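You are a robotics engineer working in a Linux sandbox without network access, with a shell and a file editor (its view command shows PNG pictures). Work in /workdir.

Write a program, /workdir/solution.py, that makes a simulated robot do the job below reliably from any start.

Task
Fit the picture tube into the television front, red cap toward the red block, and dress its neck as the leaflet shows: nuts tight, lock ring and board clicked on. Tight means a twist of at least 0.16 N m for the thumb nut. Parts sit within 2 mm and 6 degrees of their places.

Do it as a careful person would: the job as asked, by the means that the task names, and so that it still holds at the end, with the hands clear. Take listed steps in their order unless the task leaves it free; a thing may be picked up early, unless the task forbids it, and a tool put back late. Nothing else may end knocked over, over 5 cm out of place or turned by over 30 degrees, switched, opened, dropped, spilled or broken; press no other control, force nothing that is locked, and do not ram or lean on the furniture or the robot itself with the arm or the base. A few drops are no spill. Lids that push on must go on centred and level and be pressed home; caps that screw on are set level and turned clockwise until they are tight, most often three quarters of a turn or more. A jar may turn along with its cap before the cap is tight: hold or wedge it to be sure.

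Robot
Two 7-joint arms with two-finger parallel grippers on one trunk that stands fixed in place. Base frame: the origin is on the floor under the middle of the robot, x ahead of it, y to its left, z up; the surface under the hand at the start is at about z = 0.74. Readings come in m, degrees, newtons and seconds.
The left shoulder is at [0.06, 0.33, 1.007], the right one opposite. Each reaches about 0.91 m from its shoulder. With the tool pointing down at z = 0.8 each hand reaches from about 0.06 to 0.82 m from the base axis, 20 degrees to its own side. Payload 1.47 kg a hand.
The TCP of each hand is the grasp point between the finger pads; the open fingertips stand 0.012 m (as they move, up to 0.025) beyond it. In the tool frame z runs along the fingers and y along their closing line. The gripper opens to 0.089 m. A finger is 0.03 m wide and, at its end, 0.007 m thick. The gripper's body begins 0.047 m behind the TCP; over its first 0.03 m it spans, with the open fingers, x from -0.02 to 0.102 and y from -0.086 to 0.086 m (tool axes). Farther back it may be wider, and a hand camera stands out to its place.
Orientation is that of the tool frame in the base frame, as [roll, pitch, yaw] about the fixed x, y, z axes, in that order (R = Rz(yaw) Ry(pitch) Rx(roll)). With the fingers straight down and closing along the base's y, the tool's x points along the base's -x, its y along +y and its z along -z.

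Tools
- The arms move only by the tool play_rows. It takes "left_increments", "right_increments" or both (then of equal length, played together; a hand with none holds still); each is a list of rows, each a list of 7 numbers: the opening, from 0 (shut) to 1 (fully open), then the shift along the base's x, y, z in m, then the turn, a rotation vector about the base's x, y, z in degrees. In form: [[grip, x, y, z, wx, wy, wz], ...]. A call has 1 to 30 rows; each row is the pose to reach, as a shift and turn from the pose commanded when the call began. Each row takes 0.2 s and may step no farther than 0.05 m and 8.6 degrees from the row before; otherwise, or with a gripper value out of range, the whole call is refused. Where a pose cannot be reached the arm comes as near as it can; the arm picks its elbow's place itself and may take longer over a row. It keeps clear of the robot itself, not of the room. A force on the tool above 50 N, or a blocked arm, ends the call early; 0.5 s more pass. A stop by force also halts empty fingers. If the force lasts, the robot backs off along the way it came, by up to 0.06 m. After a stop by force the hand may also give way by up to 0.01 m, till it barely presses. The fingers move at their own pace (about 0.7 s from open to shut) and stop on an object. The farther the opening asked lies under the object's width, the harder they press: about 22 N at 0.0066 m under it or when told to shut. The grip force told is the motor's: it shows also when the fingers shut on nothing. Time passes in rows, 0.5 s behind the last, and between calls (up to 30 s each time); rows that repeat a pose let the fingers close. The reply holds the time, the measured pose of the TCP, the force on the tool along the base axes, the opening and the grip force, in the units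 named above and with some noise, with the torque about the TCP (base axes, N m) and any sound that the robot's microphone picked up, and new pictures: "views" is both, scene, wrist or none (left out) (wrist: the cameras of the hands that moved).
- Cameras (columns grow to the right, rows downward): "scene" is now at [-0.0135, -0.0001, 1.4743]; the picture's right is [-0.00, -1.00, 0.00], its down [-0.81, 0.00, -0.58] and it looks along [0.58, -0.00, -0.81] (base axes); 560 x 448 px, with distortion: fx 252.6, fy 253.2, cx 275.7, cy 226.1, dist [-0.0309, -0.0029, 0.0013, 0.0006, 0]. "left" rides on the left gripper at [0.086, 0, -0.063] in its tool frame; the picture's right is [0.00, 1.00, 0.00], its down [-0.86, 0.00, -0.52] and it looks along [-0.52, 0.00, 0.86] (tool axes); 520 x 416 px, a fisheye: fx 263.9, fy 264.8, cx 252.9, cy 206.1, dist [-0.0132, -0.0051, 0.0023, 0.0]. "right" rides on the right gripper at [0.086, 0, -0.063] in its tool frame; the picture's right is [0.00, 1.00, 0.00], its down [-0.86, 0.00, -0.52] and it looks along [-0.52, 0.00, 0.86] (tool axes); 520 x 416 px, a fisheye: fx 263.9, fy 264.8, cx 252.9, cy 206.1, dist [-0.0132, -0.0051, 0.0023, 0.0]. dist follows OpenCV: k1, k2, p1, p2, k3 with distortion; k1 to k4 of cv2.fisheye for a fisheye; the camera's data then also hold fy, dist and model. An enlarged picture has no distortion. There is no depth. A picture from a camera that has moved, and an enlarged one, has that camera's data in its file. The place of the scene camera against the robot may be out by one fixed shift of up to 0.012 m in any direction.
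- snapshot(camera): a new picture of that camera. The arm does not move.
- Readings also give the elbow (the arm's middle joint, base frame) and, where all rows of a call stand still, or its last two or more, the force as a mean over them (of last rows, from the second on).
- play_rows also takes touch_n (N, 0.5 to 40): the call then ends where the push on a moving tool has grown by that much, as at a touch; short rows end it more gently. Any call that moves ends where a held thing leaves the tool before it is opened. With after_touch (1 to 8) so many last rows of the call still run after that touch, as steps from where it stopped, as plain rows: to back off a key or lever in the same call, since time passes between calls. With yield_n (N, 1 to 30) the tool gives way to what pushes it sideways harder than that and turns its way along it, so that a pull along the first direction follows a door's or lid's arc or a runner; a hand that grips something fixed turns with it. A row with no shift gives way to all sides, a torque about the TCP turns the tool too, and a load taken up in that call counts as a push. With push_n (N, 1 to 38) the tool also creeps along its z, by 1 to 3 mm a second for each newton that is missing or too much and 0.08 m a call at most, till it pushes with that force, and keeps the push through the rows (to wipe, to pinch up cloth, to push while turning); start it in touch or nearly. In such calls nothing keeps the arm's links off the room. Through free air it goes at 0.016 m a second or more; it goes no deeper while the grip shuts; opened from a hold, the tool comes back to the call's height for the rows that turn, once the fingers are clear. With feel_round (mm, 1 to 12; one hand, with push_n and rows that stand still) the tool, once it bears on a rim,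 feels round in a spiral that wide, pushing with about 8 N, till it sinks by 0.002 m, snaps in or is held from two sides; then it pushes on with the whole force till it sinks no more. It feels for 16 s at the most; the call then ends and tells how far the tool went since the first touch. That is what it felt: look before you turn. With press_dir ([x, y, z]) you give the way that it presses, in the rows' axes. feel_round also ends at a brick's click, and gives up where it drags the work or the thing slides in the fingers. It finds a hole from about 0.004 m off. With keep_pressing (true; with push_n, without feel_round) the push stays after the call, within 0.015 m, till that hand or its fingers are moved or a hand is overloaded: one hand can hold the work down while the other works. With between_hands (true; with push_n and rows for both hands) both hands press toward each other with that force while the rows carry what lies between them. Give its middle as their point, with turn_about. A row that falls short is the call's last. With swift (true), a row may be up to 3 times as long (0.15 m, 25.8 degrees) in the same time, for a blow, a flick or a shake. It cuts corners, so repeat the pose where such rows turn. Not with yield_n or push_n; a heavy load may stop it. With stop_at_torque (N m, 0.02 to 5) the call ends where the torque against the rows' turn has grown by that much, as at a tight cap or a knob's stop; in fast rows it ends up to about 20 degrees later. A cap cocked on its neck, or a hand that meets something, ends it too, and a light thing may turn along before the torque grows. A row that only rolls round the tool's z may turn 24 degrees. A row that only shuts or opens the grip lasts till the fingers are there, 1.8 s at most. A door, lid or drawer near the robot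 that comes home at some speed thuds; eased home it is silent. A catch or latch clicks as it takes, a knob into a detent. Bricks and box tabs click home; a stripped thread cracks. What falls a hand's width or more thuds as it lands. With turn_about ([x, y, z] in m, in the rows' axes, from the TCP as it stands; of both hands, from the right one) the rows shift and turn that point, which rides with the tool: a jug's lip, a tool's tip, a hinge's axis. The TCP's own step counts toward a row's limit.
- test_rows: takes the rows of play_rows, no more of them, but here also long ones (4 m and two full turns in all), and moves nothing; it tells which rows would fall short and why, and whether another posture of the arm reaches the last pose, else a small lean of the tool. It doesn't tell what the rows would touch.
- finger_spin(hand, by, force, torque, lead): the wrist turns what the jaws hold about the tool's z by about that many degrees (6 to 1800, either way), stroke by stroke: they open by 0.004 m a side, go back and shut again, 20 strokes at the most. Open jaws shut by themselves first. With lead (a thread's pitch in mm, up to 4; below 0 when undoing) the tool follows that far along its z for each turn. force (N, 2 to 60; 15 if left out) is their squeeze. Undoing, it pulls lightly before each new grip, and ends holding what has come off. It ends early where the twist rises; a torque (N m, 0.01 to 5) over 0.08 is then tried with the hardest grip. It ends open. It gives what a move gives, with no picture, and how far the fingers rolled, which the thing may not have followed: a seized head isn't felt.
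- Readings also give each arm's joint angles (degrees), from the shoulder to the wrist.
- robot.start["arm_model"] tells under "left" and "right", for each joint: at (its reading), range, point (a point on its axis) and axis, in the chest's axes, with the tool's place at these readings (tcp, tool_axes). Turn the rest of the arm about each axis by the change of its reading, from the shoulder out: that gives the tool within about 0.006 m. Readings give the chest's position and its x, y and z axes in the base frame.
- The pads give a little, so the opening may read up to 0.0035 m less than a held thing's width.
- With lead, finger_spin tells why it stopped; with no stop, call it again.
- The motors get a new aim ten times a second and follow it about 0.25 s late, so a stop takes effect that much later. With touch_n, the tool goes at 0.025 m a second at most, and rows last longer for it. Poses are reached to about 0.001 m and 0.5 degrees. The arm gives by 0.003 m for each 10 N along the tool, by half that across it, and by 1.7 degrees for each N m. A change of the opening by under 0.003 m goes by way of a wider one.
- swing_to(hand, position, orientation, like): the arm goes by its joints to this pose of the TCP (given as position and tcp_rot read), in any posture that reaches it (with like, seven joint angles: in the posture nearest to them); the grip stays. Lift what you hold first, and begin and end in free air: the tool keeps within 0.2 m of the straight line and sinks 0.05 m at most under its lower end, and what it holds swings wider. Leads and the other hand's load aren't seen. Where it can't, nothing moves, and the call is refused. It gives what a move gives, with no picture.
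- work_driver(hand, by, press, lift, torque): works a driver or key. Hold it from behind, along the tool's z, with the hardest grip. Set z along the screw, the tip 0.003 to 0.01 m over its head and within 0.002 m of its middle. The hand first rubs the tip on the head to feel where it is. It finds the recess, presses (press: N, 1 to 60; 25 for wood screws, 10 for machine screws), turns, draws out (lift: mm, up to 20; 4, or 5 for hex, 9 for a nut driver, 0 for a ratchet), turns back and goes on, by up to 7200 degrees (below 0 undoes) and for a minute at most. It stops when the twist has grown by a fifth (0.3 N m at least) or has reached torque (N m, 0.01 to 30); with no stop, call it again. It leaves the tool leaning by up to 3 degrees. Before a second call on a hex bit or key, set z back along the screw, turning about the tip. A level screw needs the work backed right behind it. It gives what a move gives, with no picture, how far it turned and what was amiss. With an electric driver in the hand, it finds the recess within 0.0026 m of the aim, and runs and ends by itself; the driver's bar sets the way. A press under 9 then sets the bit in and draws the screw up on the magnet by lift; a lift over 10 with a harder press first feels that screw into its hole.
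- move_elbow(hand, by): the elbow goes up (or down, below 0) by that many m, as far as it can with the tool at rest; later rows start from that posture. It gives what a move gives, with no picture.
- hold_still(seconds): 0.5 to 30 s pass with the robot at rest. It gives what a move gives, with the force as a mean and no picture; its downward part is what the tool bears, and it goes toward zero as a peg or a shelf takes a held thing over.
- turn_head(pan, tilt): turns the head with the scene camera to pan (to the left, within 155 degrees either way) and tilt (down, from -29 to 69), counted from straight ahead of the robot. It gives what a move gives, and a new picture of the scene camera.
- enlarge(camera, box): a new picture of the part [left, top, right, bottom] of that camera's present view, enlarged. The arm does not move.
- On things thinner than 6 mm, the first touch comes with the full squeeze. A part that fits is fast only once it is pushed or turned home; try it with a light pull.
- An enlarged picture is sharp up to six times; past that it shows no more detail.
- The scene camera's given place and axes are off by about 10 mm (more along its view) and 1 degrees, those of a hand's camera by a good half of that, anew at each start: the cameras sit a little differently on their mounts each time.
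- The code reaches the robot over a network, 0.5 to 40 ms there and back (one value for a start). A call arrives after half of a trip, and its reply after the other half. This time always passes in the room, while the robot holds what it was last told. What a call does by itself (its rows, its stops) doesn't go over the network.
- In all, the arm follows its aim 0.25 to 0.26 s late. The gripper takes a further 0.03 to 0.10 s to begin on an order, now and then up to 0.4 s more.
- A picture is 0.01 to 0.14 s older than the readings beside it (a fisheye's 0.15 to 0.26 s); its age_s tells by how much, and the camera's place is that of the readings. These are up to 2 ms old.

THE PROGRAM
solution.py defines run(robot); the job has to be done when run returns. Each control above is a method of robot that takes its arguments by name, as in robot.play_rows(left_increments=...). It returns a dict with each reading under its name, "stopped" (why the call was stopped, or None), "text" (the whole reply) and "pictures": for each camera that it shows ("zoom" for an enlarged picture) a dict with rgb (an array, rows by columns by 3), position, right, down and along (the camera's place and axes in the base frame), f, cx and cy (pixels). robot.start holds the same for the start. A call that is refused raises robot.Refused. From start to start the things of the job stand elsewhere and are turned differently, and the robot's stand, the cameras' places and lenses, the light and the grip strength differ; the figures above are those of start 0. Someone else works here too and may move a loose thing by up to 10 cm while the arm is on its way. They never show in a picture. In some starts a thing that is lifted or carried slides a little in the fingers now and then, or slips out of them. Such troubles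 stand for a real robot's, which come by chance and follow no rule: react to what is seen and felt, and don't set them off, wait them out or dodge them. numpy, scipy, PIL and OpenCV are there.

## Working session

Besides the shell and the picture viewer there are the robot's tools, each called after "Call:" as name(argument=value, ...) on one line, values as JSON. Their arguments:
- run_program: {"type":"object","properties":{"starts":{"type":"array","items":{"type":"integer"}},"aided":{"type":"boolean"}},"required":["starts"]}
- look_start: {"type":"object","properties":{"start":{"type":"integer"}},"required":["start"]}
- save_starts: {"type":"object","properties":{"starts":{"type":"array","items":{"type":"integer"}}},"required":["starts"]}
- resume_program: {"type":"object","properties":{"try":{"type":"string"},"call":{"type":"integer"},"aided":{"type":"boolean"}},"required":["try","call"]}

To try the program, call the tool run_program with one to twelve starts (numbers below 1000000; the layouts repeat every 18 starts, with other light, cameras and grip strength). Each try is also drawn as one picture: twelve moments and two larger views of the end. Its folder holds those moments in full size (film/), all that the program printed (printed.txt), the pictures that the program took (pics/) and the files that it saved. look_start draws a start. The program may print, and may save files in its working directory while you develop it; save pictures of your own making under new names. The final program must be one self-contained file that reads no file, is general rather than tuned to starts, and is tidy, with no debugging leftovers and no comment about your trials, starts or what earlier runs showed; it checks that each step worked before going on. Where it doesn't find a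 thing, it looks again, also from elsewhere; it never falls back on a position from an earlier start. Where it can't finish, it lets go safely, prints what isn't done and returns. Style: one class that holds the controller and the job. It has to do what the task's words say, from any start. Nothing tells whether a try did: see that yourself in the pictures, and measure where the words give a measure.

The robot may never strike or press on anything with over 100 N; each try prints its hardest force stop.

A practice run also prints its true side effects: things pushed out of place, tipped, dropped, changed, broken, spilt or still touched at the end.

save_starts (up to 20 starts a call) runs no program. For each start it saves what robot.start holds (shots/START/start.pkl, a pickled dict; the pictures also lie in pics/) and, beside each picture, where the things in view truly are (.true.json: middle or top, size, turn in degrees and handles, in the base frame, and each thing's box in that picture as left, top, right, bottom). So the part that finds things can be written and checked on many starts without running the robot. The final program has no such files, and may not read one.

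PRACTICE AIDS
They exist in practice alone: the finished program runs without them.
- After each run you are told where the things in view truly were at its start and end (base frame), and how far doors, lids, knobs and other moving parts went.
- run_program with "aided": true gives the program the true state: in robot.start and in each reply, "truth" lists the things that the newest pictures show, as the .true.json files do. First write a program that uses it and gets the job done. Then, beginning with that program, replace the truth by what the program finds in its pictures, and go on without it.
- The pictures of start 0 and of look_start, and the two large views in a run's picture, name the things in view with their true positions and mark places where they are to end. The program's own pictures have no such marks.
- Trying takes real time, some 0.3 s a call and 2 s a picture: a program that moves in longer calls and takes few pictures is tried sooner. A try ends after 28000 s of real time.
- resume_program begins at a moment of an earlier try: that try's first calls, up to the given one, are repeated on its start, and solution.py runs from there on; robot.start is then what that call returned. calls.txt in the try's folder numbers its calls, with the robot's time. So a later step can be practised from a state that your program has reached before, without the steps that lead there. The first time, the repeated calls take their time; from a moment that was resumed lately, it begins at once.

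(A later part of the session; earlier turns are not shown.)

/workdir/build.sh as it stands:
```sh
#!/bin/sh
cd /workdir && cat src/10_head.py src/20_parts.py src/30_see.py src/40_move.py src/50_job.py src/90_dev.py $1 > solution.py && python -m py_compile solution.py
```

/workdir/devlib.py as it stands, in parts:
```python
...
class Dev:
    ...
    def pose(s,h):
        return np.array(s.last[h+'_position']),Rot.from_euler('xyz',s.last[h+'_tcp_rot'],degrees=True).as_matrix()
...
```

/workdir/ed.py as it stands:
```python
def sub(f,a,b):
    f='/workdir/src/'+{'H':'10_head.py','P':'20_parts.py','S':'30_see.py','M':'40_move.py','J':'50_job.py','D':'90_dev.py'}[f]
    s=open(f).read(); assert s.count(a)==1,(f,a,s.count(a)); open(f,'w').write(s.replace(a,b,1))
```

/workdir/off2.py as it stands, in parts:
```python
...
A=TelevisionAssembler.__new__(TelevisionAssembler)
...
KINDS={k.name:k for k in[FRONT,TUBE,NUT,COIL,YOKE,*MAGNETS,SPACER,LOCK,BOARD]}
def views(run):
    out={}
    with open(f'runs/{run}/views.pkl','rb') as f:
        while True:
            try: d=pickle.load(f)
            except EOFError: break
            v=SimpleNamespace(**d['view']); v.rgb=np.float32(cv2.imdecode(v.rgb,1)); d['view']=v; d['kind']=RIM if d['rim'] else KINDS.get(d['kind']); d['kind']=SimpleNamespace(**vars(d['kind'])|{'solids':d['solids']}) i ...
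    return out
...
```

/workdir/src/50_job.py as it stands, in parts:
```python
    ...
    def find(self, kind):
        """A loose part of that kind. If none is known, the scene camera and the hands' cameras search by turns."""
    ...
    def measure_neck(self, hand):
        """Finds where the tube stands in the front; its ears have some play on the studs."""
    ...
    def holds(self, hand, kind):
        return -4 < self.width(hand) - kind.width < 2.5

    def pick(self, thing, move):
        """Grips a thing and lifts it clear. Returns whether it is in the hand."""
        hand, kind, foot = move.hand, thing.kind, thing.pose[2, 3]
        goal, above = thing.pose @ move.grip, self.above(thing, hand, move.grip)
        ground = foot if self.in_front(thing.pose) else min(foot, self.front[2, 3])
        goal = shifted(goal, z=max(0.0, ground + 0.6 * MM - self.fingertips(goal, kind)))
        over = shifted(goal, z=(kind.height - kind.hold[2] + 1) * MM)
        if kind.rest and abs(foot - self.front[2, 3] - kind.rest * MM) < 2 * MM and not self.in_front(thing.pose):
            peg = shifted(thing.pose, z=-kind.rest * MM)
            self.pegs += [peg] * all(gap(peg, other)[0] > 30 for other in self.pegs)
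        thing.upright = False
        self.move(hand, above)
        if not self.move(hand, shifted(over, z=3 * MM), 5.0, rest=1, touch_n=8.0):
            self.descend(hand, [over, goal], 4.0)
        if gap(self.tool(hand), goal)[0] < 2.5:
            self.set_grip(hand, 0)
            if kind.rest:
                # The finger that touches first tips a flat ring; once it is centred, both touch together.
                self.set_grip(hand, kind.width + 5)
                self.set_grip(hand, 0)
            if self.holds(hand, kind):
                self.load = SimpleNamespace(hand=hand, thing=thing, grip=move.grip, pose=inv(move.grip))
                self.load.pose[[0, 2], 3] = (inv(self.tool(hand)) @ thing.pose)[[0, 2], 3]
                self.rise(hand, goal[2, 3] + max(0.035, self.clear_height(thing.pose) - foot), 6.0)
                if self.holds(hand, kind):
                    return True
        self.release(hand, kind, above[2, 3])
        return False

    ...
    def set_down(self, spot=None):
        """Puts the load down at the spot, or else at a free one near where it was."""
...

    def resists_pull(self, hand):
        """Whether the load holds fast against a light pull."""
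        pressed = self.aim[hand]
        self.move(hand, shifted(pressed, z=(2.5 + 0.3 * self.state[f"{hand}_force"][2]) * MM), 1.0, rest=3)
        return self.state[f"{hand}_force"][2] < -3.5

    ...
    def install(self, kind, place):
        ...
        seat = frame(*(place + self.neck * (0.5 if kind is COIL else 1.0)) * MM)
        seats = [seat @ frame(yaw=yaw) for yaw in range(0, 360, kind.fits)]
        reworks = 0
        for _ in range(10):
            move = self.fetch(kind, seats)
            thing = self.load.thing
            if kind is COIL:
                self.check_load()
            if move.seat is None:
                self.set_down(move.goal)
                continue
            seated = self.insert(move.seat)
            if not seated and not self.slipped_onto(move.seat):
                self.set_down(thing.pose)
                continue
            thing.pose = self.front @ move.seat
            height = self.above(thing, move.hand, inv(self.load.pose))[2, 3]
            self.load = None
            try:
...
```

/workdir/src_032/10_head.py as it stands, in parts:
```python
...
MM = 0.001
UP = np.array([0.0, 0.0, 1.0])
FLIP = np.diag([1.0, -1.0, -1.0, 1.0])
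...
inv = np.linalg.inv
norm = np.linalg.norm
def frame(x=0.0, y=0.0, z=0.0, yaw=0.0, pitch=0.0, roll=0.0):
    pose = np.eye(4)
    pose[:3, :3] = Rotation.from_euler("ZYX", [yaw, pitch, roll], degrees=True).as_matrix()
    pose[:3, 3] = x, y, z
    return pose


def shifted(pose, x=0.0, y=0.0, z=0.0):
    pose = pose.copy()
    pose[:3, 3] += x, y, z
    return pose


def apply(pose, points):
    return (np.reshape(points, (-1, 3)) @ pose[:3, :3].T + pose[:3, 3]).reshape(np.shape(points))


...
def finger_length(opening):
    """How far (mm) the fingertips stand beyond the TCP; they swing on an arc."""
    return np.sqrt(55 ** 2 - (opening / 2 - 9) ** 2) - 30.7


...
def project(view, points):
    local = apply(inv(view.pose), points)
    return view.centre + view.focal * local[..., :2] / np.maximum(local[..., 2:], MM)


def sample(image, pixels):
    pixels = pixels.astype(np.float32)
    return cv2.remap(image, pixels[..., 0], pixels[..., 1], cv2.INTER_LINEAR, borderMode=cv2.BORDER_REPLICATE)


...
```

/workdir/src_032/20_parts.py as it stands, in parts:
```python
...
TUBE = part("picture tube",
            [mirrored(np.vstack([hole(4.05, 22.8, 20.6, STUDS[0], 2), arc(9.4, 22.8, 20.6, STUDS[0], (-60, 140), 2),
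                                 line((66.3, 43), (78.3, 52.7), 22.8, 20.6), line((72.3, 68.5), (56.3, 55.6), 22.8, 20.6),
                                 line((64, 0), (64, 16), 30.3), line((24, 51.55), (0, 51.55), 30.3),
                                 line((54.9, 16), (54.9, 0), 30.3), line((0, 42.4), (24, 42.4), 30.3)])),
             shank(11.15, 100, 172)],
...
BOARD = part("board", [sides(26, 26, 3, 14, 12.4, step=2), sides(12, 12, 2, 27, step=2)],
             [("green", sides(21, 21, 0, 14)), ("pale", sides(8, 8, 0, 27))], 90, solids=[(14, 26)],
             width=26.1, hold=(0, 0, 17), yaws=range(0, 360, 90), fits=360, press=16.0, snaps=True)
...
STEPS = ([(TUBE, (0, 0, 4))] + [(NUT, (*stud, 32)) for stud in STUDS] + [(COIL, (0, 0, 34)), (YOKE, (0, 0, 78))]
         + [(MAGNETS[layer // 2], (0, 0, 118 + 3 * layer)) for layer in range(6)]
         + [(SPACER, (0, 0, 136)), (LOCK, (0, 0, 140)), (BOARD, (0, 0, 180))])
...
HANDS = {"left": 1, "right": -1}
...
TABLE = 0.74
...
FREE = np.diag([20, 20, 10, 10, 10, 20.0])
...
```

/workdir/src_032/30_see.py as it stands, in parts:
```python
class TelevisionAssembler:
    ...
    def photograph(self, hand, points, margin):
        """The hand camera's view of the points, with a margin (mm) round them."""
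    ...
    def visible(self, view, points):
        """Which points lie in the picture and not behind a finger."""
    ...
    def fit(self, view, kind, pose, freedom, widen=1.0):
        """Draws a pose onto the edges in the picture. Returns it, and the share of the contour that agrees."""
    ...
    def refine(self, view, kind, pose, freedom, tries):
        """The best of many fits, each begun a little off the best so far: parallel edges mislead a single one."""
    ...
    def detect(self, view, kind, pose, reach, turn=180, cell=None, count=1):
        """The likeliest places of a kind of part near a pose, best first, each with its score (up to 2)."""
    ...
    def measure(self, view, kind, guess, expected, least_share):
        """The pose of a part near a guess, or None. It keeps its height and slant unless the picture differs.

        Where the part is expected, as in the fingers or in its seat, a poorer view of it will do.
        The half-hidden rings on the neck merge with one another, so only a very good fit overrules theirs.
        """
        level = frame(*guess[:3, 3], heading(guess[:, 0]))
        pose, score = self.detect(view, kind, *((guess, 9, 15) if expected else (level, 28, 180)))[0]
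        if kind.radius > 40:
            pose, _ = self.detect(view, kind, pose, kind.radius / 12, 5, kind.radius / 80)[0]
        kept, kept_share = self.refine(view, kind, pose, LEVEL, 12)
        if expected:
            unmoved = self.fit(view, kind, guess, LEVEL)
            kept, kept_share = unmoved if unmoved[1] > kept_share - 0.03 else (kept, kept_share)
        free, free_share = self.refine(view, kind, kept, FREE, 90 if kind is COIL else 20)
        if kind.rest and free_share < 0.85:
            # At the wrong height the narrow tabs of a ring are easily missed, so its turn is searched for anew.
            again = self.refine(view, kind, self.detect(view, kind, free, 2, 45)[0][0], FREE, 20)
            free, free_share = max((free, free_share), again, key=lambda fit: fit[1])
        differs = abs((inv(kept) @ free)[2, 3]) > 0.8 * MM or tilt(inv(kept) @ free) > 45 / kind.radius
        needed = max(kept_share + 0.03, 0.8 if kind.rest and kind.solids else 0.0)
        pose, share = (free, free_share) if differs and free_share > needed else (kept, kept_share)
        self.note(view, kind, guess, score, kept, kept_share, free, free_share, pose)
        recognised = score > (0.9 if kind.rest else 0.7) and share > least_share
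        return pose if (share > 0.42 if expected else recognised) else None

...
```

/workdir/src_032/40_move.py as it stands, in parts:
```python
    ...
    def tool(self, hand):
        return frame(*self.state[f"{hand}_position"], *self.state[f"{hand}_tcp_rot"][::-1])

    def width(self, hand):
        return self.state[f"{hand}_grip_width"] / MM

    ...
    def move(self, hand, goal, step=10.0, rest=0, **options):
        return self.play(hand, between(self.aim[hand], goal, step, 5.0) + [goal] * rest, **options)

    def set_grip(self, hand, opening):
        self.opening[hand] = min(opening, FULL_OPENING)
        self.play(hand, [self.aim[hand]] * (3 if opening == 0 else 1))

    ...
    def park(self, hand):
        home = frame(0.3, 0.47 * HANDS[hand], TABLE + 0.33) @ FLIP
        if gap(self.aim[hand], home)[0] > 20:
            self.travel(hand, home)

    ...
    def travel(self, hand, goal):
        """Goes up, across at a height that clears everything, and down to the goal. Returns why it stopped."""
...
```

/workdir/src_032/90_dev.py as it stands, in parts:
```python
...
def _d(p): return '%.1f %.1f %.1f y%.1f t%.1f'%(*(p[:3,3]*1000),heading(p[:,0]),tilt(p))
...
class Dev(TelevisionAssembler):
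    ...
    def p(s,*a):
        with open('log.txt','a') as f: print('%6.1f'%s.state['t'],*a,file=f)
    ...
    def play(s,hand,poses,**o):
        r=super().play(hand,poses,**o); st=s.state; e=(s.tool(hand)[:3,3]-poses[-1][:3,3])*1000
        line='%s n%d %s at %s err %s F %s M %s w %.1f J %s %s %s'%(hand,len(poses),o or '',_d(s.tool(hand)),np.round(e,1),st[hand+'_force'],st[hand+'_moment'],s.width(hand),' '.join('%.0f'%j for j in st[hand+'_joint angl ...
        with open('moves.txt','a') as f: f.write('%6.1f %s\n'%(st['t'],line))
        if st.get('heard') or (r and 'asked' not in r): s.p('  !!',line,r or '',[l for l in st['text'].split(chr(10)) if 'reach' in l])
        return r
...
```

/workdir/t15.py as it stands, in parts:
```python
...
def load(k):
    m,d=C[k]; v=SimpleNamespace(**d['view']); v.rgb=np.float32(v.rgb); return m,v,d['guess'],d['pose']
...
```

```bash
cd /workdir && for r in runs/036_*; do echo "== $r $(ls $r | grep jpg | tr '\n' ' ')"; grep -E 'DROPPED|FAILED|thud|crack|insert' $r/log.txt | cut -c1-110; done; awk '$1>100' runs/036_start0/log.txt | grep -v elbow | cut -c1-150 | head -12
```

```text
== runs/036_start0 drop_118.jpg top_127.jpg top_138.jpg top_15.jpg top_184.jpg top_185.jpg top_234.jpg 
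 117.2   !! left n3  at 458.7 138.3 1018.8 y-59.0 t0.2 err [ 0.1 -0.4 -0.4] F [-1.2, 0.4, -0.5] M [0.01, -0.02
 118.7 DROPPED picture tube row 20/38 96.5 -6.2 114.8 y73.2 t0.3 w 0.1
 234.5 FAILED picture tube the picture tube is not to be found within reach
== runs/036_start13 drop_198.jpg drop_255.jpg drop_350.jpg drop_382.jpg top_122.jpg top_14.jpg top_207.jpg top_265.jpg top_358.jpg top_390.jpg 
 112.6 DROPPED picture tube row 9/15 -17.1 -8.1 55.0 y2.3 t0.3 w 10.7
 154.2   insert picture tube left -0.68 drop 0.0 clicked False F [-0.9, -0.2, -4.4]
 197.0   !! right n3  at 538.8 34.7 1039.8 y-34.8 t10.7 err [-0.5  1.2  0.8] F [-0.3, -0.9, -0.3] M [-0.03, -0
 198.3 DROPPED coil row 20/31 109.0 77.8 261.0 y-12.8 t1.0 w 0.0
 255.0 DROPPED coil row 10/19 96.9 80.2 234.8 y-14.1 t13.5 w 0.0
 317.1   insert coil left 0.19 drop 0.0 clicked False F [-0.2, -0.7, 0.8]
 348.7   !! left n3  at 462.2 582.2 1007.2 y-44.7 t0.2 err [0.2 0.1 0.1] F [-0.4, -0.6, -0.9] M [-0.03, 0.02, 
 350.2 DROPPED board row 8/29 -363.5 -199.2 207.2 y-108.3 t0.3 w 0.0
 380.9   !! left n3  at 473.6 243.5 1006.8 y44.7 t0.2 err [-1.6  0.6 -0.7] F [0.7, -0.5, -1.1] M [0.03, -0.03,
 382.4 DROPPED board row 20/29 -90.9 -51.5 219.0 y-26.8 t0.3 w 0.1
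 421.8   insert board left 10.58 drop 0.0 clicked False F [-0.4, 0.3, 1.1]
 429.1   insert board left 9.98 drop 0.0 clicked False F [0.3, 0.6, 1.5]
 436.9   insert board left 10.06 drop 0.0 clicked False F [-0.6, 0.1, -0.5]
 444.1   insert board left 10.06 drop 0.0 clicked False F [-0.3, -0.6, 0.5]
 451.4   insert board left 10.68 drop 0.0 clicked False F [-0.2, 0.1, 1.1]
 488.4   insert board left 10.28 drop 0.0 clicked False F [0.7, 0.8, 0.7]
 495.8   insert board left 10.08 drop 0.0 clicked False F [-0.1, 1.4, 0.6]
 503.2   insert board left 10.08 drop 0.0 clicked False F [0.2, 0.2, 0.7]
 510.8   insert board left 10.16 drop 0.0 clicked False F [-0.1, -0.5, 1.0]
 518.2   insert board left 10.16 drop 0.0 clicked False F [-0.8, 0.1, 0.5]
 525.5   insert board left 10.06 drop 0.0 clicked False F [-0.6, 0.0, 0.4]
 563.0   insert board left 10.18 drop 0.0 clicked False F [0.0, 0.5, 0.4]
 570.5   insert board left 10.28 drop 0.0 clicked False F [-0.6, 0.9, 0.0]
 578.1   insert board left 9.90 drop 0.0 clicked False F [0.2, 0.9, 0.5]
 585.6   insert board left 9.80 drop 0.0 clicked False F [-0.4, -0.4, -0.2]
 592.9   insert board left 9.80 drop 0.0 clicked False F [-0.1, 0.1, -0.5]
 600.5   insert board left 9.70 drop 0.0 clicked False F [-0.2, 0.3, 1.3]
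 638.1   insert board left 10.58 drop 0.0 clicked False F [-1.2, 0.1, -0.6]
 645.6   insert board left 10.02 drop 0.0 clicked False F [0.5, -0.3, 1.0]
 653.0   insert board left 9.92 drop 0.0 clicked False F [0.2, -0.2, 0.2]
 660.5   insert board left 9.92 drop 0.0 clicked False F [-0.2, 0.1, -0.9]
 667.9   insert board left 9.82 drop 0.0 clicked False F [0.1, -0.1, 0.1]
 675.2   insert board left 9.92 drop 0.0 clicked False F [-0.7, 1.1, 0.7]
 712.1   insert board left 9.61 drop 0.0 clicked False F [-0.2, 0.7, 0.2]
 719.4   insert board left 9.81 drop 0.0 clicked False F [0.0, 0.5, 0.2]
 726.8   insert board left 9.71 drop 0.0 clicked False F [0.5, 0.0, -0.3]
 734.1   insert board left 9.61 drop 0.0 clicked False F [0.4, 1.1, 1.2]
 741.4   insert board left 9.51 drop 0.0 clicked False F [-1.0, -0.3, 1.8]
 748.9   insert board left 9.61 drop 0.0 clicked False F [-0.6, 0.1, 0.7]
 763.6 FAILED board enough
== runs/036_start15 drop_113.jpg drop_202.jpg drop_247.jpg drop_363.jpg drop_397.jpg top_122.jpg top_14.jpg top_211.jpg top_258.jpg top_275.jpg top_372.jpg top_407.jpg 
 113.6 DROPPED picture tube row 5/35 224.2 99.0 54.9 y-167.5 t0.1 w 0.1
 159.1   insert picture tube left 0.10 drop 0.0 clicked False F [-1.2, 0.4, -2.4]
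 202.3 DROPPED coil row 5/15 -239.0 -130.4 35.4 y1.4 t0.3 w 0.2
 245.3   !! right n3  at 436.2 -6.9 1000.8 y149.0 t9.3 err [ 0.5 -1.7  1.1] F [0.0, 0.0, -0.7] M [-0.02, 0.05,
 247.6 DROPPED coil row 13/22 -122.9 -65.4 223.2 y1.0 t2.6 w 0.0
 327.6   insert coil left 0.64 drop 0.0 clicked False F [-0.2, -0.6, -0.5]
 362.1   !! left n3  at 492.4 171.7 1008.3 y-72.1 t0.4 err [ 0.7 -0.7  0.2] F [0.0, 0.2, 0.4] M [0.03, -0.01, 
 363.4 DROPPED board row 26/39 107.6 73.0 219.8 y57.7 t0.5 w 0.0
 397.8 DROPPED board row 2/20 163.4 1.2 70.2 y-1.7 t0.1 w 0.1
 466.2   insert board left 9.63 drop 0.0 clicked False F [-0.2, -0.7, 1.0]
 473.4   insert board left 9.42 drop 0.0 clicked False F [-0.3, -0.3, 0.3]
 480.9   insert board left 9.63 drop 0.0 clicked False F [0.5, 0.4, -0.1]
 488.4   insert board left 9.43 drop 0.0 clicked False F [-0.5, 0.2, 0.8]
 496.1   insert board left 9.53 drop 0.0 clicked False F [-0.4, -0.1, 0.5]
 503.5   insert board left 9.63 drop 0.0 clicked False F [-1.1, -0.5, 0.6]
 541.3   insert board left 9.53 drop 0.0 clicked False F [-0.5, 0.5, 0.3]
 548.9   insert board left 9.56 drop 0.0 clicked False F [0.1, 0.1, 0.4]
 587.3   insert board left 9.93 drop 0.0 clicked False F [-0.5, -0.5, 0.5]
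 595.5   insert board left 9.71 drop 0.0 clicked False F [0.0, -0.5, 1.0]
 603.0   insert board left 9.91 drop 0.0 clicked False F [-1.2, -0.4, 1.6]
 641.8   insert board left 10.07 drop 0.0 clicked False F [0.3, -1.2, 0.5]
 649.3   insert board left 9.61 drop 0.0 clicked False F [0.6, 0.0, 2.0]
 656.8   insert board left 9.61 drop 0.0 clicked False F [0.2, -1.1, 1.1]
 664.6   insert board left 10.45 drop 0.0 clicked False F [-0.5, 0.1, 0.1]
 672.0   insert board left 10.76 drop 0.0 clicked False F [-0.6, 0.1, 0.4]
 679.4   insert board left 10.66 drop 0.0 clicked False F [-0.3, 0.4, 0.8]
 717.5   insert board left 9.99 drop 0.0 clicked False F [1.2, -0.3, 1.1]
 725.3   insert board left 9.46 drop 0.0 clicked False F [0.3, -0.4, 0.0]
 732.7   insert board left 9.36 drop 0.0 clicked False F [0.4, 0.6, 0.9]
 740.1   insert board left 14.39 drop 0.0 clicked False F [0.2, 0.4, 1.8]
 747.9   insert board left 9.80 drop 0.0 clicked False F [-0.2, 0.0, -0.1]
 755.3   insert board left 10.49 drop 0.0 clicked False F [-0.6, 0.7, 1.6]
 769.6 FAILED board enough
== runs/036_start3 drop_129.jpg drop_213.jpg drop_254.jpg drop_376.jpg drop_412.jpg top_106.jpg top_13.jpg top_138.jpg top_222.jpg top_266.jpg top_351.jpg top_385.jpg top_420.jpg 
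 129.6 DROPPED picture tube row 3/15 -240.5 19.1 53.5 y-0.1 t0.3 w 0.2
 169.0   insert picture tube left 0.10 drop 0.0 clicked False F [-0.4, 0.6, -4.0]
 213.3 DROPPED coil row 11/15 124.6 -159.7 30.3 y-134.8 t0.4 w 0.5
 252.7   !! left n3  at 256.2 -156.6 905.5 y-133.0 t11.9 err [-0.7 -1.2 -1.4] F [0.3, 0.0, 0.6] M [-0.04, 0.04
 254.0 DROPPED coil row 3/34 128.0 -163.0 101.8 y-134.0 t5.1 w 0.4
 320.4   insert coil left 0.81 drop 0.0 clicked False F [0.3, -0.2, 0.4]
 374.8   !! left n3  at 434.2 365.7 1007.9 y-91.6 t0.2 err [0.5 0.6 1.1] F [0.0, -0.2, -0.2] M [-0.03, -0.01, 
 376.3 DROPPED board row 10/28 -379.4 -32.5 219.8 y-99.5 t0.3 w 0.3
 410.7   !! left n3  at 450.3 163.3 1006.8 y-42.4 t0.2 err [-1.4 -1.2  0.1] F [0.1, -0.5, -0.4] M [0.03, 0.01,
 412.2 DROPPED board row 17/29 -176.8 -17.5 218.8 y-50.3 t0.2 w 0.2
 449.7   insert board left 0.57 drop 0.0 clicked True F [0.4, 0.6, 2.9]
== runs/036_start4 drop_110.jpg drop_199.jpg drop_237.jpg drop_325.jpg drop_355.jpg top_119.jpg top_15.jpg top_209.jpg top_247.jpg top_333.jpg top_363.jpg 
 109.6   !! left n3  at 526.4 339.9 999.5 y30.2 t0.3 err [-0.1 -0.4 -0.2] F [-0.2, 0.1, 0.3] M [0.0, 0.0, 0.02
 110.9 DROPPED picture tube row 6/19 -205.2 15.5 95.2 y0.1 t0.3 w 0.0
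 151.3   insert picture tube left -0.20 drop 0.0 clicked False F [0.1, -0.3, -5.4]
 199.6 DROPPED coil row 16/21 102.1 -168.6 50.0 y-90.1 t0.2 w 0.0
 236.4   !! left n3  at 347.1 1.2 1020.5 y-89.8 t8.7 err [ 0.7 -0.7  1. ] F [0.4, 0.3, 0.9] M [0.02, 0.0, -0.0
 237.7 DROPPED coil row 9/29 109.8 -168.6 229.5 y-90.2 t0.2 w 0.1
 298.6   insert coil left -0.04 drop 0.0 clicked False F [-0.3, -0.3, 0.8]
 322.0   !! left n7  at 493.4 573.2 973.0 y0.2 t0.3 err [-0.2  0.   0.8] F [-0.1, -0.1, 0.6] M [0.02, -0.04, 0
 325.1 DROPPED board row 7/26 -399.8 -20.5 185.5 y0.1 t0.3 w 0.1
 353.6   !! left n3  at 494.1 518.7 1009.0 y0.1 t0.3 err [-0.7 -0.8  1.5] F [0.8, 0.0, -0.4] M [0.01, -0.02, -
 355.1 DROPPED board row 10/26 -383.1 -21.4 219.7 y0.1 t0.3 w 0.2
 392.7   insert board left 0.20 drop 0.0 clicked True F [-0.6, 1.4, 0.8]
== runs/036_start7 drop_111.jpg drop_200.jpg drop_237.jpg drop_331.jpg drop_361.jpg top_120.jpg top_16.jpg top_209.jpg top_247.jpg top_340.jpg top_369.jpg 
 110.5   !! left n3  at 487.1 278.2 1038.6 y-51.3 t0.3 err [ 0.2  0.7 -0.2] F [0.1, 0.0, -0.3] M [-0.02, 0.0, 
 111.8 DROPPED picture tube row 5/26 -275.2 23.9 134.1 y-85.4 t0.3 w 0.1
 152.6   insert picture tube left -0.50 drop 0.0 clicked False F [0.9, -0.3, -5.1]
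 199.0   !! right n3  at 297.1 99.2 940.7 y89.8 t7.9 err [0.5 0.2 2. ] F [-0.6, 0.0, 0.4] M [-0.03, -0.02, -0.
 200.3 DROPPED coil row 24/34 -29.9 -167.5 183.3 y89.7 t0.5 w 0.0
 236.2   !! right n3  at 291.9 122.1 986.0 y94.3 t9.2 err [ 0.3 -0.2  0.3] F [0.2, 0.2, 0.1] M [0.0, 0.02, 0.0
 237.5 DROPPED coil row 7/29 -46.4 -169.2 183.2 y94.5 t0.3 w 0.1
 299.2   insert coil left -0.01 drop 0.0 clicked False F [-0.9, 0.0, 0.8]
 329.8   !! left n3  at 456.0 179.4 1009.2 y-0.2 t0.2 err [-0.7  1.   1.4] F [-0.5, -0.6, -0.1] M [0.03, -0.05
 331.3 DROPPED board row 15/26 -199.9 -10.6 220.3 y-0.3 t0.1 w 0.0
 359.8   !! left n3  at 454.6 215.1 973.4 y-13.3 t0.1 err [-0.1 -0.2  0.1] F [0.3, 0.4, 0.0] M [0.01, -0.01, 0
 361.3 DROPPED board row 6/21 -200.5 -10.4 161.8 y-13.4 t0.1 w 0.0
 398.5   insert board left -0.00 drop 0.0 clicked True F [-2.2, 3.3, 10.6]
 117.2   !! left n3  at 458.7 138.3 1018.8 y-59.0 t0.2 err [ 0.1 -0.4 -0.4] F [-1.2, 0.4, -0.5] M [0.01, -0.02, 0.01] w 30.0 J 22 -7 4 116 0 71 -34 th
 118.7 DROPPED picture tube row 20/38 96.5 -6.2 114.8 y73.2 t0.3 w 0.1
 119.8   set_down w 0.1
 122.5   set down at 477.2 293.6 747.0 y-89.6 t0.0 tw -33 tilt 0 [21.8, -6.7, 3.8, 115.7, 0.3, 71.1, -33.6]
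 127.7   search picture tube 0.86 464 170 | 0.75 359 -308 | 0.73 345 -117 | 0.58 517 -2 | 0.46 546 -332 | 0.45 718 557
 127.7 plan picture tube left cost 0.32 tw 25>-58 lean 0  0.0s
 132.4   see#12 picture tube sc 1.09 kept (17.45 -0.47 0.00 y-20.7 t0.0) 0.20 free (-4.12 3.23 -15.30 y4.1 t3.0) 0.33 FREE @ 449.9 164.9 731.7 y167.0 
 138.3   search picture tube 0.75 359 -308 | 0.73 345 -117 | 0.61 464 170 | 0.58 517 -2 | 0.46 546 -332 | 0.45 718 557
 172.9   search picture tube 0.95 447 171 | 0.95 487 -117 | 0.90 424 -261 | 0.89 515 93 | 0.83 444 -233 | 0.73 453 166
 172.9 plan picture tube left cost 0.18 tw 4>-58 lean 0  0.0s
 178.2   see#13 picture tube sc 1.08 kept (-1.75 1.12 0.00 y0.5 t0.0) 0.14 free (0.25 -1.33 -10.83 y2.8 t5.3) 0.31 FREE @ 448.5 170.6 736.1 y165.3 t5.
 184.3   search picture tube 0.76 359 -308 | 0.74 345 -117 | 0.58 517 -2 | 0.46 546 -332 | 0.46 722 557 | 0.36 464 170
```

```bash
cd /workdir && grep -E "see#.*board" runs/036_start13/log.txt | cut -c1-150 | head -5; grep -E "see#.*board" runs/036_start15/log.txt | cut -c1-150 | head -7; a=$(grep -E "see#.*board" runs/036_start13/log.txt | sed -n '3p;4p' | sed 's/.*see#\([0-9]*\).*/036_start13:\1/'); b=$(grep -E "see#.*board" runs/036_start15/log.txt | sed -n '2p;3p' | sed 's/.*see#\([0-9]*\).*/036_start15:\1/'); python off2.py 420 036_start0:12 036_start0:13 $a $b
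```

```text
 334.5   see#29 board sc 1.34 kept (-13.47 5.74 0.00 y0.2 t0.0) 0.95 free (0.17 0.04 -0.17 y0.0 t0.3) 0.96  @ 462.0 582.1 746.6 y135.2 t0.0
 363.9   see#30 board sc 1.32 kept (-13.89 6.78 0.00 y-1.2 t0.0) 0.94 free (0.35 0.08 -0.44 y-0.0 t0.2) 0.94  @ 460.9 581.5 746.6 y137.9 t0.0
 397.0   see#31 board sc 1.15 kept (5.84 3.36 0.00 y-4.6 t0.0) 0.46 free (-0.18 1.70 1.58 y-0.7 t2.6) 0.64 FREE @ 539.5 300.7 748.2 y-140.3 t2.6
 400.9   see#32 board sc 1.15 kept (-0.86 0.20 -0.04 y0.5 t2.6) 0.61 free (0.16 -0.41 -0.46 y0.0 t1.1) 0.65  @ 539.1 301.5 748.2 y-49.8 t0.0
 416.3   see#33 board sc 0.76 kept (0.04 0.18 -0.00 y0.2 t0.0) 0.64 free (1.07 -0.30 -0.93 y-0.2 t1.2) 0.51  @ 479.3 170.4 946.6 y-116.1 t0.1
 344.6   see#28 board sc 1.46 kept (4.77 0.80 0.00 y0.4 t0.0) 0.71 free (0.87 0.05 -1.28 y0.5 t1.3) 0.83 FREE @ 480.8 473.0 745.8 y-117.7 t1.3
 378.9   see#29 board sc 1.17 kept (0.54 -2.92 0.00 y2.9 t0.0) 0.55 free (0.84 0.09 1.41 y0.1 t2.2) 0.68 FREE @ 580.3 198.6 748.3 y-123.8 t2.2
 383.1   see#30 board sc 1.15 kept (-0.47 -0.97 -0.02 y-0.1 t2.2) 0.60 free (0.15 0.43 -0.45 y-0.0 t1.1) 0.63  @ 580.8 197.6 748.3 y56.1 t0.0
 414.1   see#31 board sc 1.15 kept (-2.83 2.85 0.00 y3.5 t0.0) 0.44 free (-0.27 -1.74 1.55 y0.3 t2.2) 0.63 FREE @ 582.3 197.9 748.4 y56.9 t2.2
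 429.4   see#32 board sc 0.82 kept (0.00 -1.00 -0.00 y0.3 t0.0) 0.30 free (1.38 0.12 1.48 y-0.3 t4.6) 0.36 FREE @ 497.0 61.0 948.1 y57.7 t4.6
 444.9   see#33 board sc 1.17 kept (0.20 -0.19 0.01 y-0.6 t2.2) 0.60 free (0.18 0.37 -0.42 y-0.0 t1.4) 0.65 FREE @ 582.5 199.0 748.0 y56.2 t1.4
 460.2   see#34 board sc 0.87 kept (0.04 1.20 -0.00 y-0.7 t0.0) 0.49 free (-0.17 -1.34 0.02 y0.8 t1.7) 0.38  @ 494.0 61.1 946.4 y57.0 t0.2
```

View /workdir/pics/m.png

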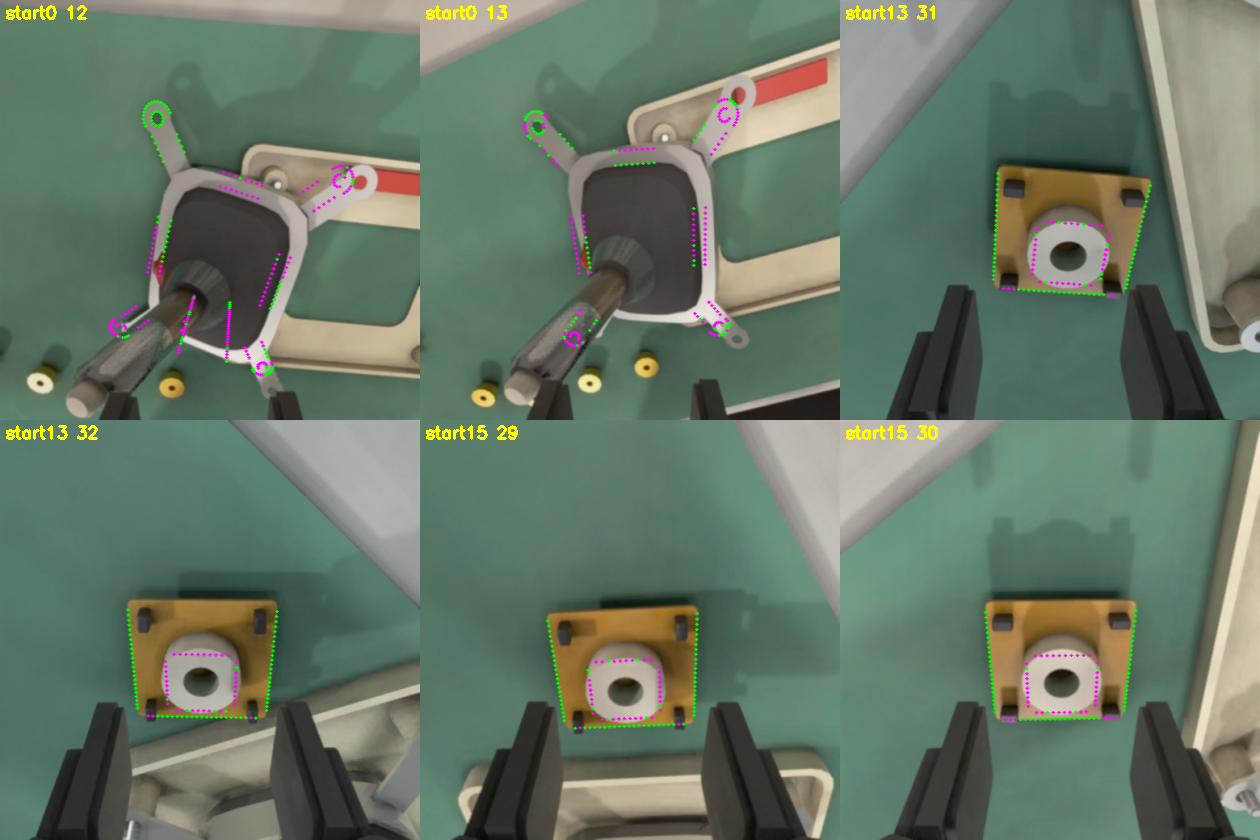

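```bash
cd /workdir && python - <<'E'
from ed import sub
sub('S','''        differs = abs((inv(kept)''','''        if kind.radius > 40 and not expected and free_share < 0.6:
            # A large part may lean on something.
            slants = [kept @ frame(0, 0, lean * MM, yaw, lean) @ frame(yaw=-yaw)
                      for lean, yaw in product((6, 12, 18), range(0, 360, 30))]
            starts = sorted((self.detect(view, kind, slant, 25, 9)[0] for slant in slants), key=lambda hit: -hit[1])
            fits = [self.refine(view, kind, start, FREE, 20) for start, _ in starts[:6]]
            free, free_share = max((free, free_share), *fits, key=lambda fit: fit[1])
        differs = abs((inv(kept)''')
sub('J','''        over = shifted(goal, z=(kind.height - kind.hold[2] + 1) * MM)
''','''        over = shifted(goal, *(kind.height - kind.hold[2] + 1) * MM * (thing.pose[:3, 2] if kind is TUBE else UP))
''')
sub('J','''    def resists_pull(self, hand):
''','''    def shows_underside(self):
        """Whether the board in the fingers has its brown side up instead of the green one."""
        plate = apply(self.tool(self.load.hand) @ self.load.pose, BOARD.paint[0][1][:, :3] * MM)
        view = self.photograph(self.load.hand, plate, 9)
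        red, green, _ = np.median(sample(view.rgb, project(view, plate[None, self.visible(view, plate)]))[0], axis=0)
        return red > green

    def turn_over(self):
        """Passes the load to the other hand, fingertips to fingertips, and sets it down the other way up."""
        holder, kind = self.load.hand, self.load.thing.kind
        empty, = HANDS.keys() - {holder}
        meeting = finger_length(kind.width) + kind.hold[2] - kind.height / 2
        steps = [(150, lean) for lean in range(0, -90, -6)] + [(away, -90) for away in np.geomspace(150, meeting, 12)]
        ways = {hand: [frame(0.38, side * away * MM, TABLE + 0.33, -90 * side, lean) @ FLIP for away, lean in steps]
                for hand, side in HANDS.items()}
        self.opening[empty] = kind.width + 16
        for hand in (holder, empty):
            if self.travel(hand, ways[hand][0]) or self.play(hand, ways[hand]):
                return self.set_down()
        self.set_grip(empty, 0)
        if self.holds(empty, kind):
            self.load.hand, empty = empty, holder
        self.set_grip(empty, kind.width + 16)
        for hand in (empty, self.load.hand):
            self.play(hand, ways[hand][::-1])
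        self.park(empty)
        return self.set_down()

    def resists_pull(self, hand):
''')
sub('J','''            if move.seat is None:
                self.set_down(move.goal)
''','''            if kind is BOARD and self.shows_underside():
                self.turn_over()
                continue
            if move.seat is None:
                self.set_down(move.goal)
''')
E
./build.sh; cat off2.py | head -30; head -12 t22.py
```

```text
import pickle,sys,time,numpy as np,cv2
from meas import sheet
exec(''.join(open('src/'+f).read() for f in['10_head.py','20_parts.py','30_see.py','40_move.py','50_job.py']))
np.set_printoptions(precision=2,suppress=True,linewidth=200)
A=TelevisionAssembler.__new__(TelevisionAssembler)
def _d(p): return '%.1f %.1f %.1f y%.1f t%.1f'%(*(p[:3,3]*1000),heading(p[:,0]),tilt(p))
def _r(a,b):
    q=inv(a)@b; return '(%.2f %.2f %.2f y%.1f t%.1f)'%(*(q[:3,3]*1000),heading(q[:,0]),tilt(q))
def note(view,kind,guess,score,kept,ks,free,fs,pose): print('   ',kind.name,'sc %.2f'%score,'kept',_r(guess,kept),'%.2f'%ks,'free',_r(kept,free),'%.2f'%fs,'FREE' if pose is free else '','@',_d(pose))
A.note=note
KINDS={k.name:k for k in[FRONT,TUBE,NUT,COIL,YOKE,*MAGNETS,SPACER,LOCK,BOARD]}
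def views(run):
    out={}
    with open(f'runs/{run}/views.pkl','rb') as f:
        while True:
            try: d=pickle.load(f)
            except EOFError: break
            v=SimpleNamespace(**d['view']); v.rgb=np.float32(cv2.imdecode(v.rgb,1)); d['view']=v; d['kind']=RIM if d['rim'] else KINDS.get(d['kind']); d['kind']=SimpleNamespace(**vars(d['kind'])|{'solids':d['solids']}) if 'solids' in d else d['kind']; out[d['n']]=SimpleNamespace(**d)
    return out
def draw(v,kind,pose,text='',W=520):
    S=W/max(v.rgb.shape[:2])
    im=cv2.resize(np.uint8(255*(v.rgb/255)**0.7),None,fx=S,fy=S,interpolation=cv2.INTER_AREA)
    m=A.match(v,kind,pose,2.5) if pose is not None and kind is not None else None
    if m is not None:
        for q,o,w in zip(project(v,apply(pose,m.points)),m.offset,m.weight):
            q=(q+0.5)*S-0.5
            cv2.circle(im,(int(q[0]*16),int(q[1]*16)),16,(0,255,0) if abs(o)<1.2 and w>0.2 else (255,0,255),-1,cv2.LINE_AA,4)
    cv2.putText(im,text,(5,18),0,0.55,(255,255,0),2)
    return im
if __name__=='__main__':
from off2 import *
from off2 import _d,_r
KINDS['peg']=PEG
def tris(run):
    V=views(run); out=[]
    with open(f'runs/{run}/tri.pkl','rb') as f:
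        while True:
            try: d=SimpleNamespace(**pickle.load(f))
            except EOFError: break
            d.views=[V[d.n+i].view for i in range(3)]; d.kind=KINDS[d.kind]; d.run=run; out.append(d)
    return out
def overlay(d,pose,W=260):
```

```bash
cd /workdir && cat > t33.py <<'E'
from off2 import *
from off2 import _d
for a in sys.argv[1:]:
    run,ns=a.split(':'); V=views(run)
    for n in ns.split(','):
        d=V[int(n)]; k=KINDS[d.kind.name]; t=time.time(); p=A.measure(d.view,k,d.guess,False,0.5)
        print(run,n,p is not None and np.round(apply(p,np.array([0,0,0.092])),4),'%.1fs'%(time.time()-t))
E
python t33.py 036_start0:12,13; grep -h -E "see#.* coil" runs/03[0246]_*/log.txt runs/029_*/log.txt | awk '$(NF-2)<770' | awk '{s=$18; if (s<0.66) print}' | cut -c1-150 | head
```

```text
    picture tube sc 1.09 kept (17.41 -0.52 0.00 y-20.7 t0.0) 0.21 free (-6.27 8.89 7.79 y4.7 t9.0) 0.42 FREE @ 450.4 158.9 754.8 y167.6 t9.0
036_start0 12 False 4.2s
    picture tube sc 1.08 kept (-5.01 1.65 0.00 y3.0 t0.0) 0.21 free (-4.11 11.79 15.01 y4.8 t19.7) 0.88 FREE @ 452.2 155.3 762.0 y169.8 t19.7
036_start0 13 [0.45 0.19 0.85] 3.5s
```

```bash
cd /workdir && python - <<'E'
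from ed import sub
sub('S','''                      for lean, yaw in product((6, 12, 18), range(0, 360, 30))]
            starts = sorted((self.detect(view, kind, slant, 25, 9)[0] for slant in slants), key=lambda hit: -hit[1])
            fits = [self.refine(view, kind, start, FREE, 20) for start, _ in starts[:6]]
''','''                      for lean in (6, 12, 18, 24) for yaw in range(0, 360, 360 // lean)]
            fits = [self.fit(view, kind, self.detect(view, kind, slant, 25, 12)[0][0], FREE, 2.0) for slant in slants]
            fits = [self.refine(view, kind, start, FREE, 20) for start, _ in sorted(fits, key=lambda fit: -fit[1])[:3]]
''')
E
python t33.py 036_start0:12,13
cat > x10.py <<'E'

def ONLY(d):
    d.todo=[STEPS[0],STEPS[15]]
    left={'picture tube':2,'board':3}
    rnd=np.random.default_rng(SEED+int(abs(d.state['left_position'][0]*1e4+d.state['right_position'][1]*1e5)))
    travel,play,inst,ins=d.travel,d.play,d.install,d.insert; arm=[]
    def insert(seat):
        arm[:]=[1] if left.get(d.load.thing.kind.name,0)>0 else []
        return ins(seat)
    def pl(hand,poses,**o):
        if not arm or len(poses)<9: return play(hand,poses,**o)
        arm.clear(); kind=d.load.thing.kind; left[kind.name]-=1
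        ks=[k for k in range(2,len(poses)-2) if norm((inv(d.front)@poses[k]@d.load.pose)[:2,3])<(0.17 if kind is TUBE else 0.13)]
        k=rnd.choice(ks[:max(2,len(ks)*2//3)])
        play(hand,poses[:k]); at=inv(d.front)@d.tool(hand)@d.load.pose
        d.opening[hand]=kind.width+8; play(hand,[poses[k-1]]*2+poses[k:k+1]); d.set_grip(hand,0)
        d.p('DROPPED',kind.name,'row %d/%d'%(k,len(poses)),_d(at),'w %.1f'%d.width(hand))
        return 'the held thing left'
    def install(k,p):
        t0=d.state['t']; find=Dev.find
        def limited(kind):
            if d.state['t']>t0+420: raise RuntimeError('enough')
            return find(d,kind)
        d.find=limited
        h=inst(k,p)
        if k is TUBE: d.measure_neck(h)
        return h
    turn=d.turn_over
    def turn_over(): d.p('TURN OVER'); turn(); d.p('TURNED')
    d.insert,d.play,d.install,d.turn_over=insert,pl,install,turn_over
SEED=0
E
./build.sh x10.py
```

```text
    picture tube sc 1.09 kept (17.41 -0.52 0.00 y-20.7 t0.0) 0.21 free (-8.91 11.72 15.29 y6.9 t19.5) 0.92 FREE @ 452.0 155.4 762.3 y169.8 t19.5
036_start0 12 [0.45 0.19 0.85] 3.9s
    picture tube sc 1.08 kept (-5.01 1.65 0.00 y3.0 t0.0) 0.21 free (-4.11 11.80 15.01 y4.8 t19.7) 0.88 FREE @ 452.2 155.3 762.0 y169.8 t19.7
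036_start0 13 [0.45 0.19 0.85] 4.7s
```

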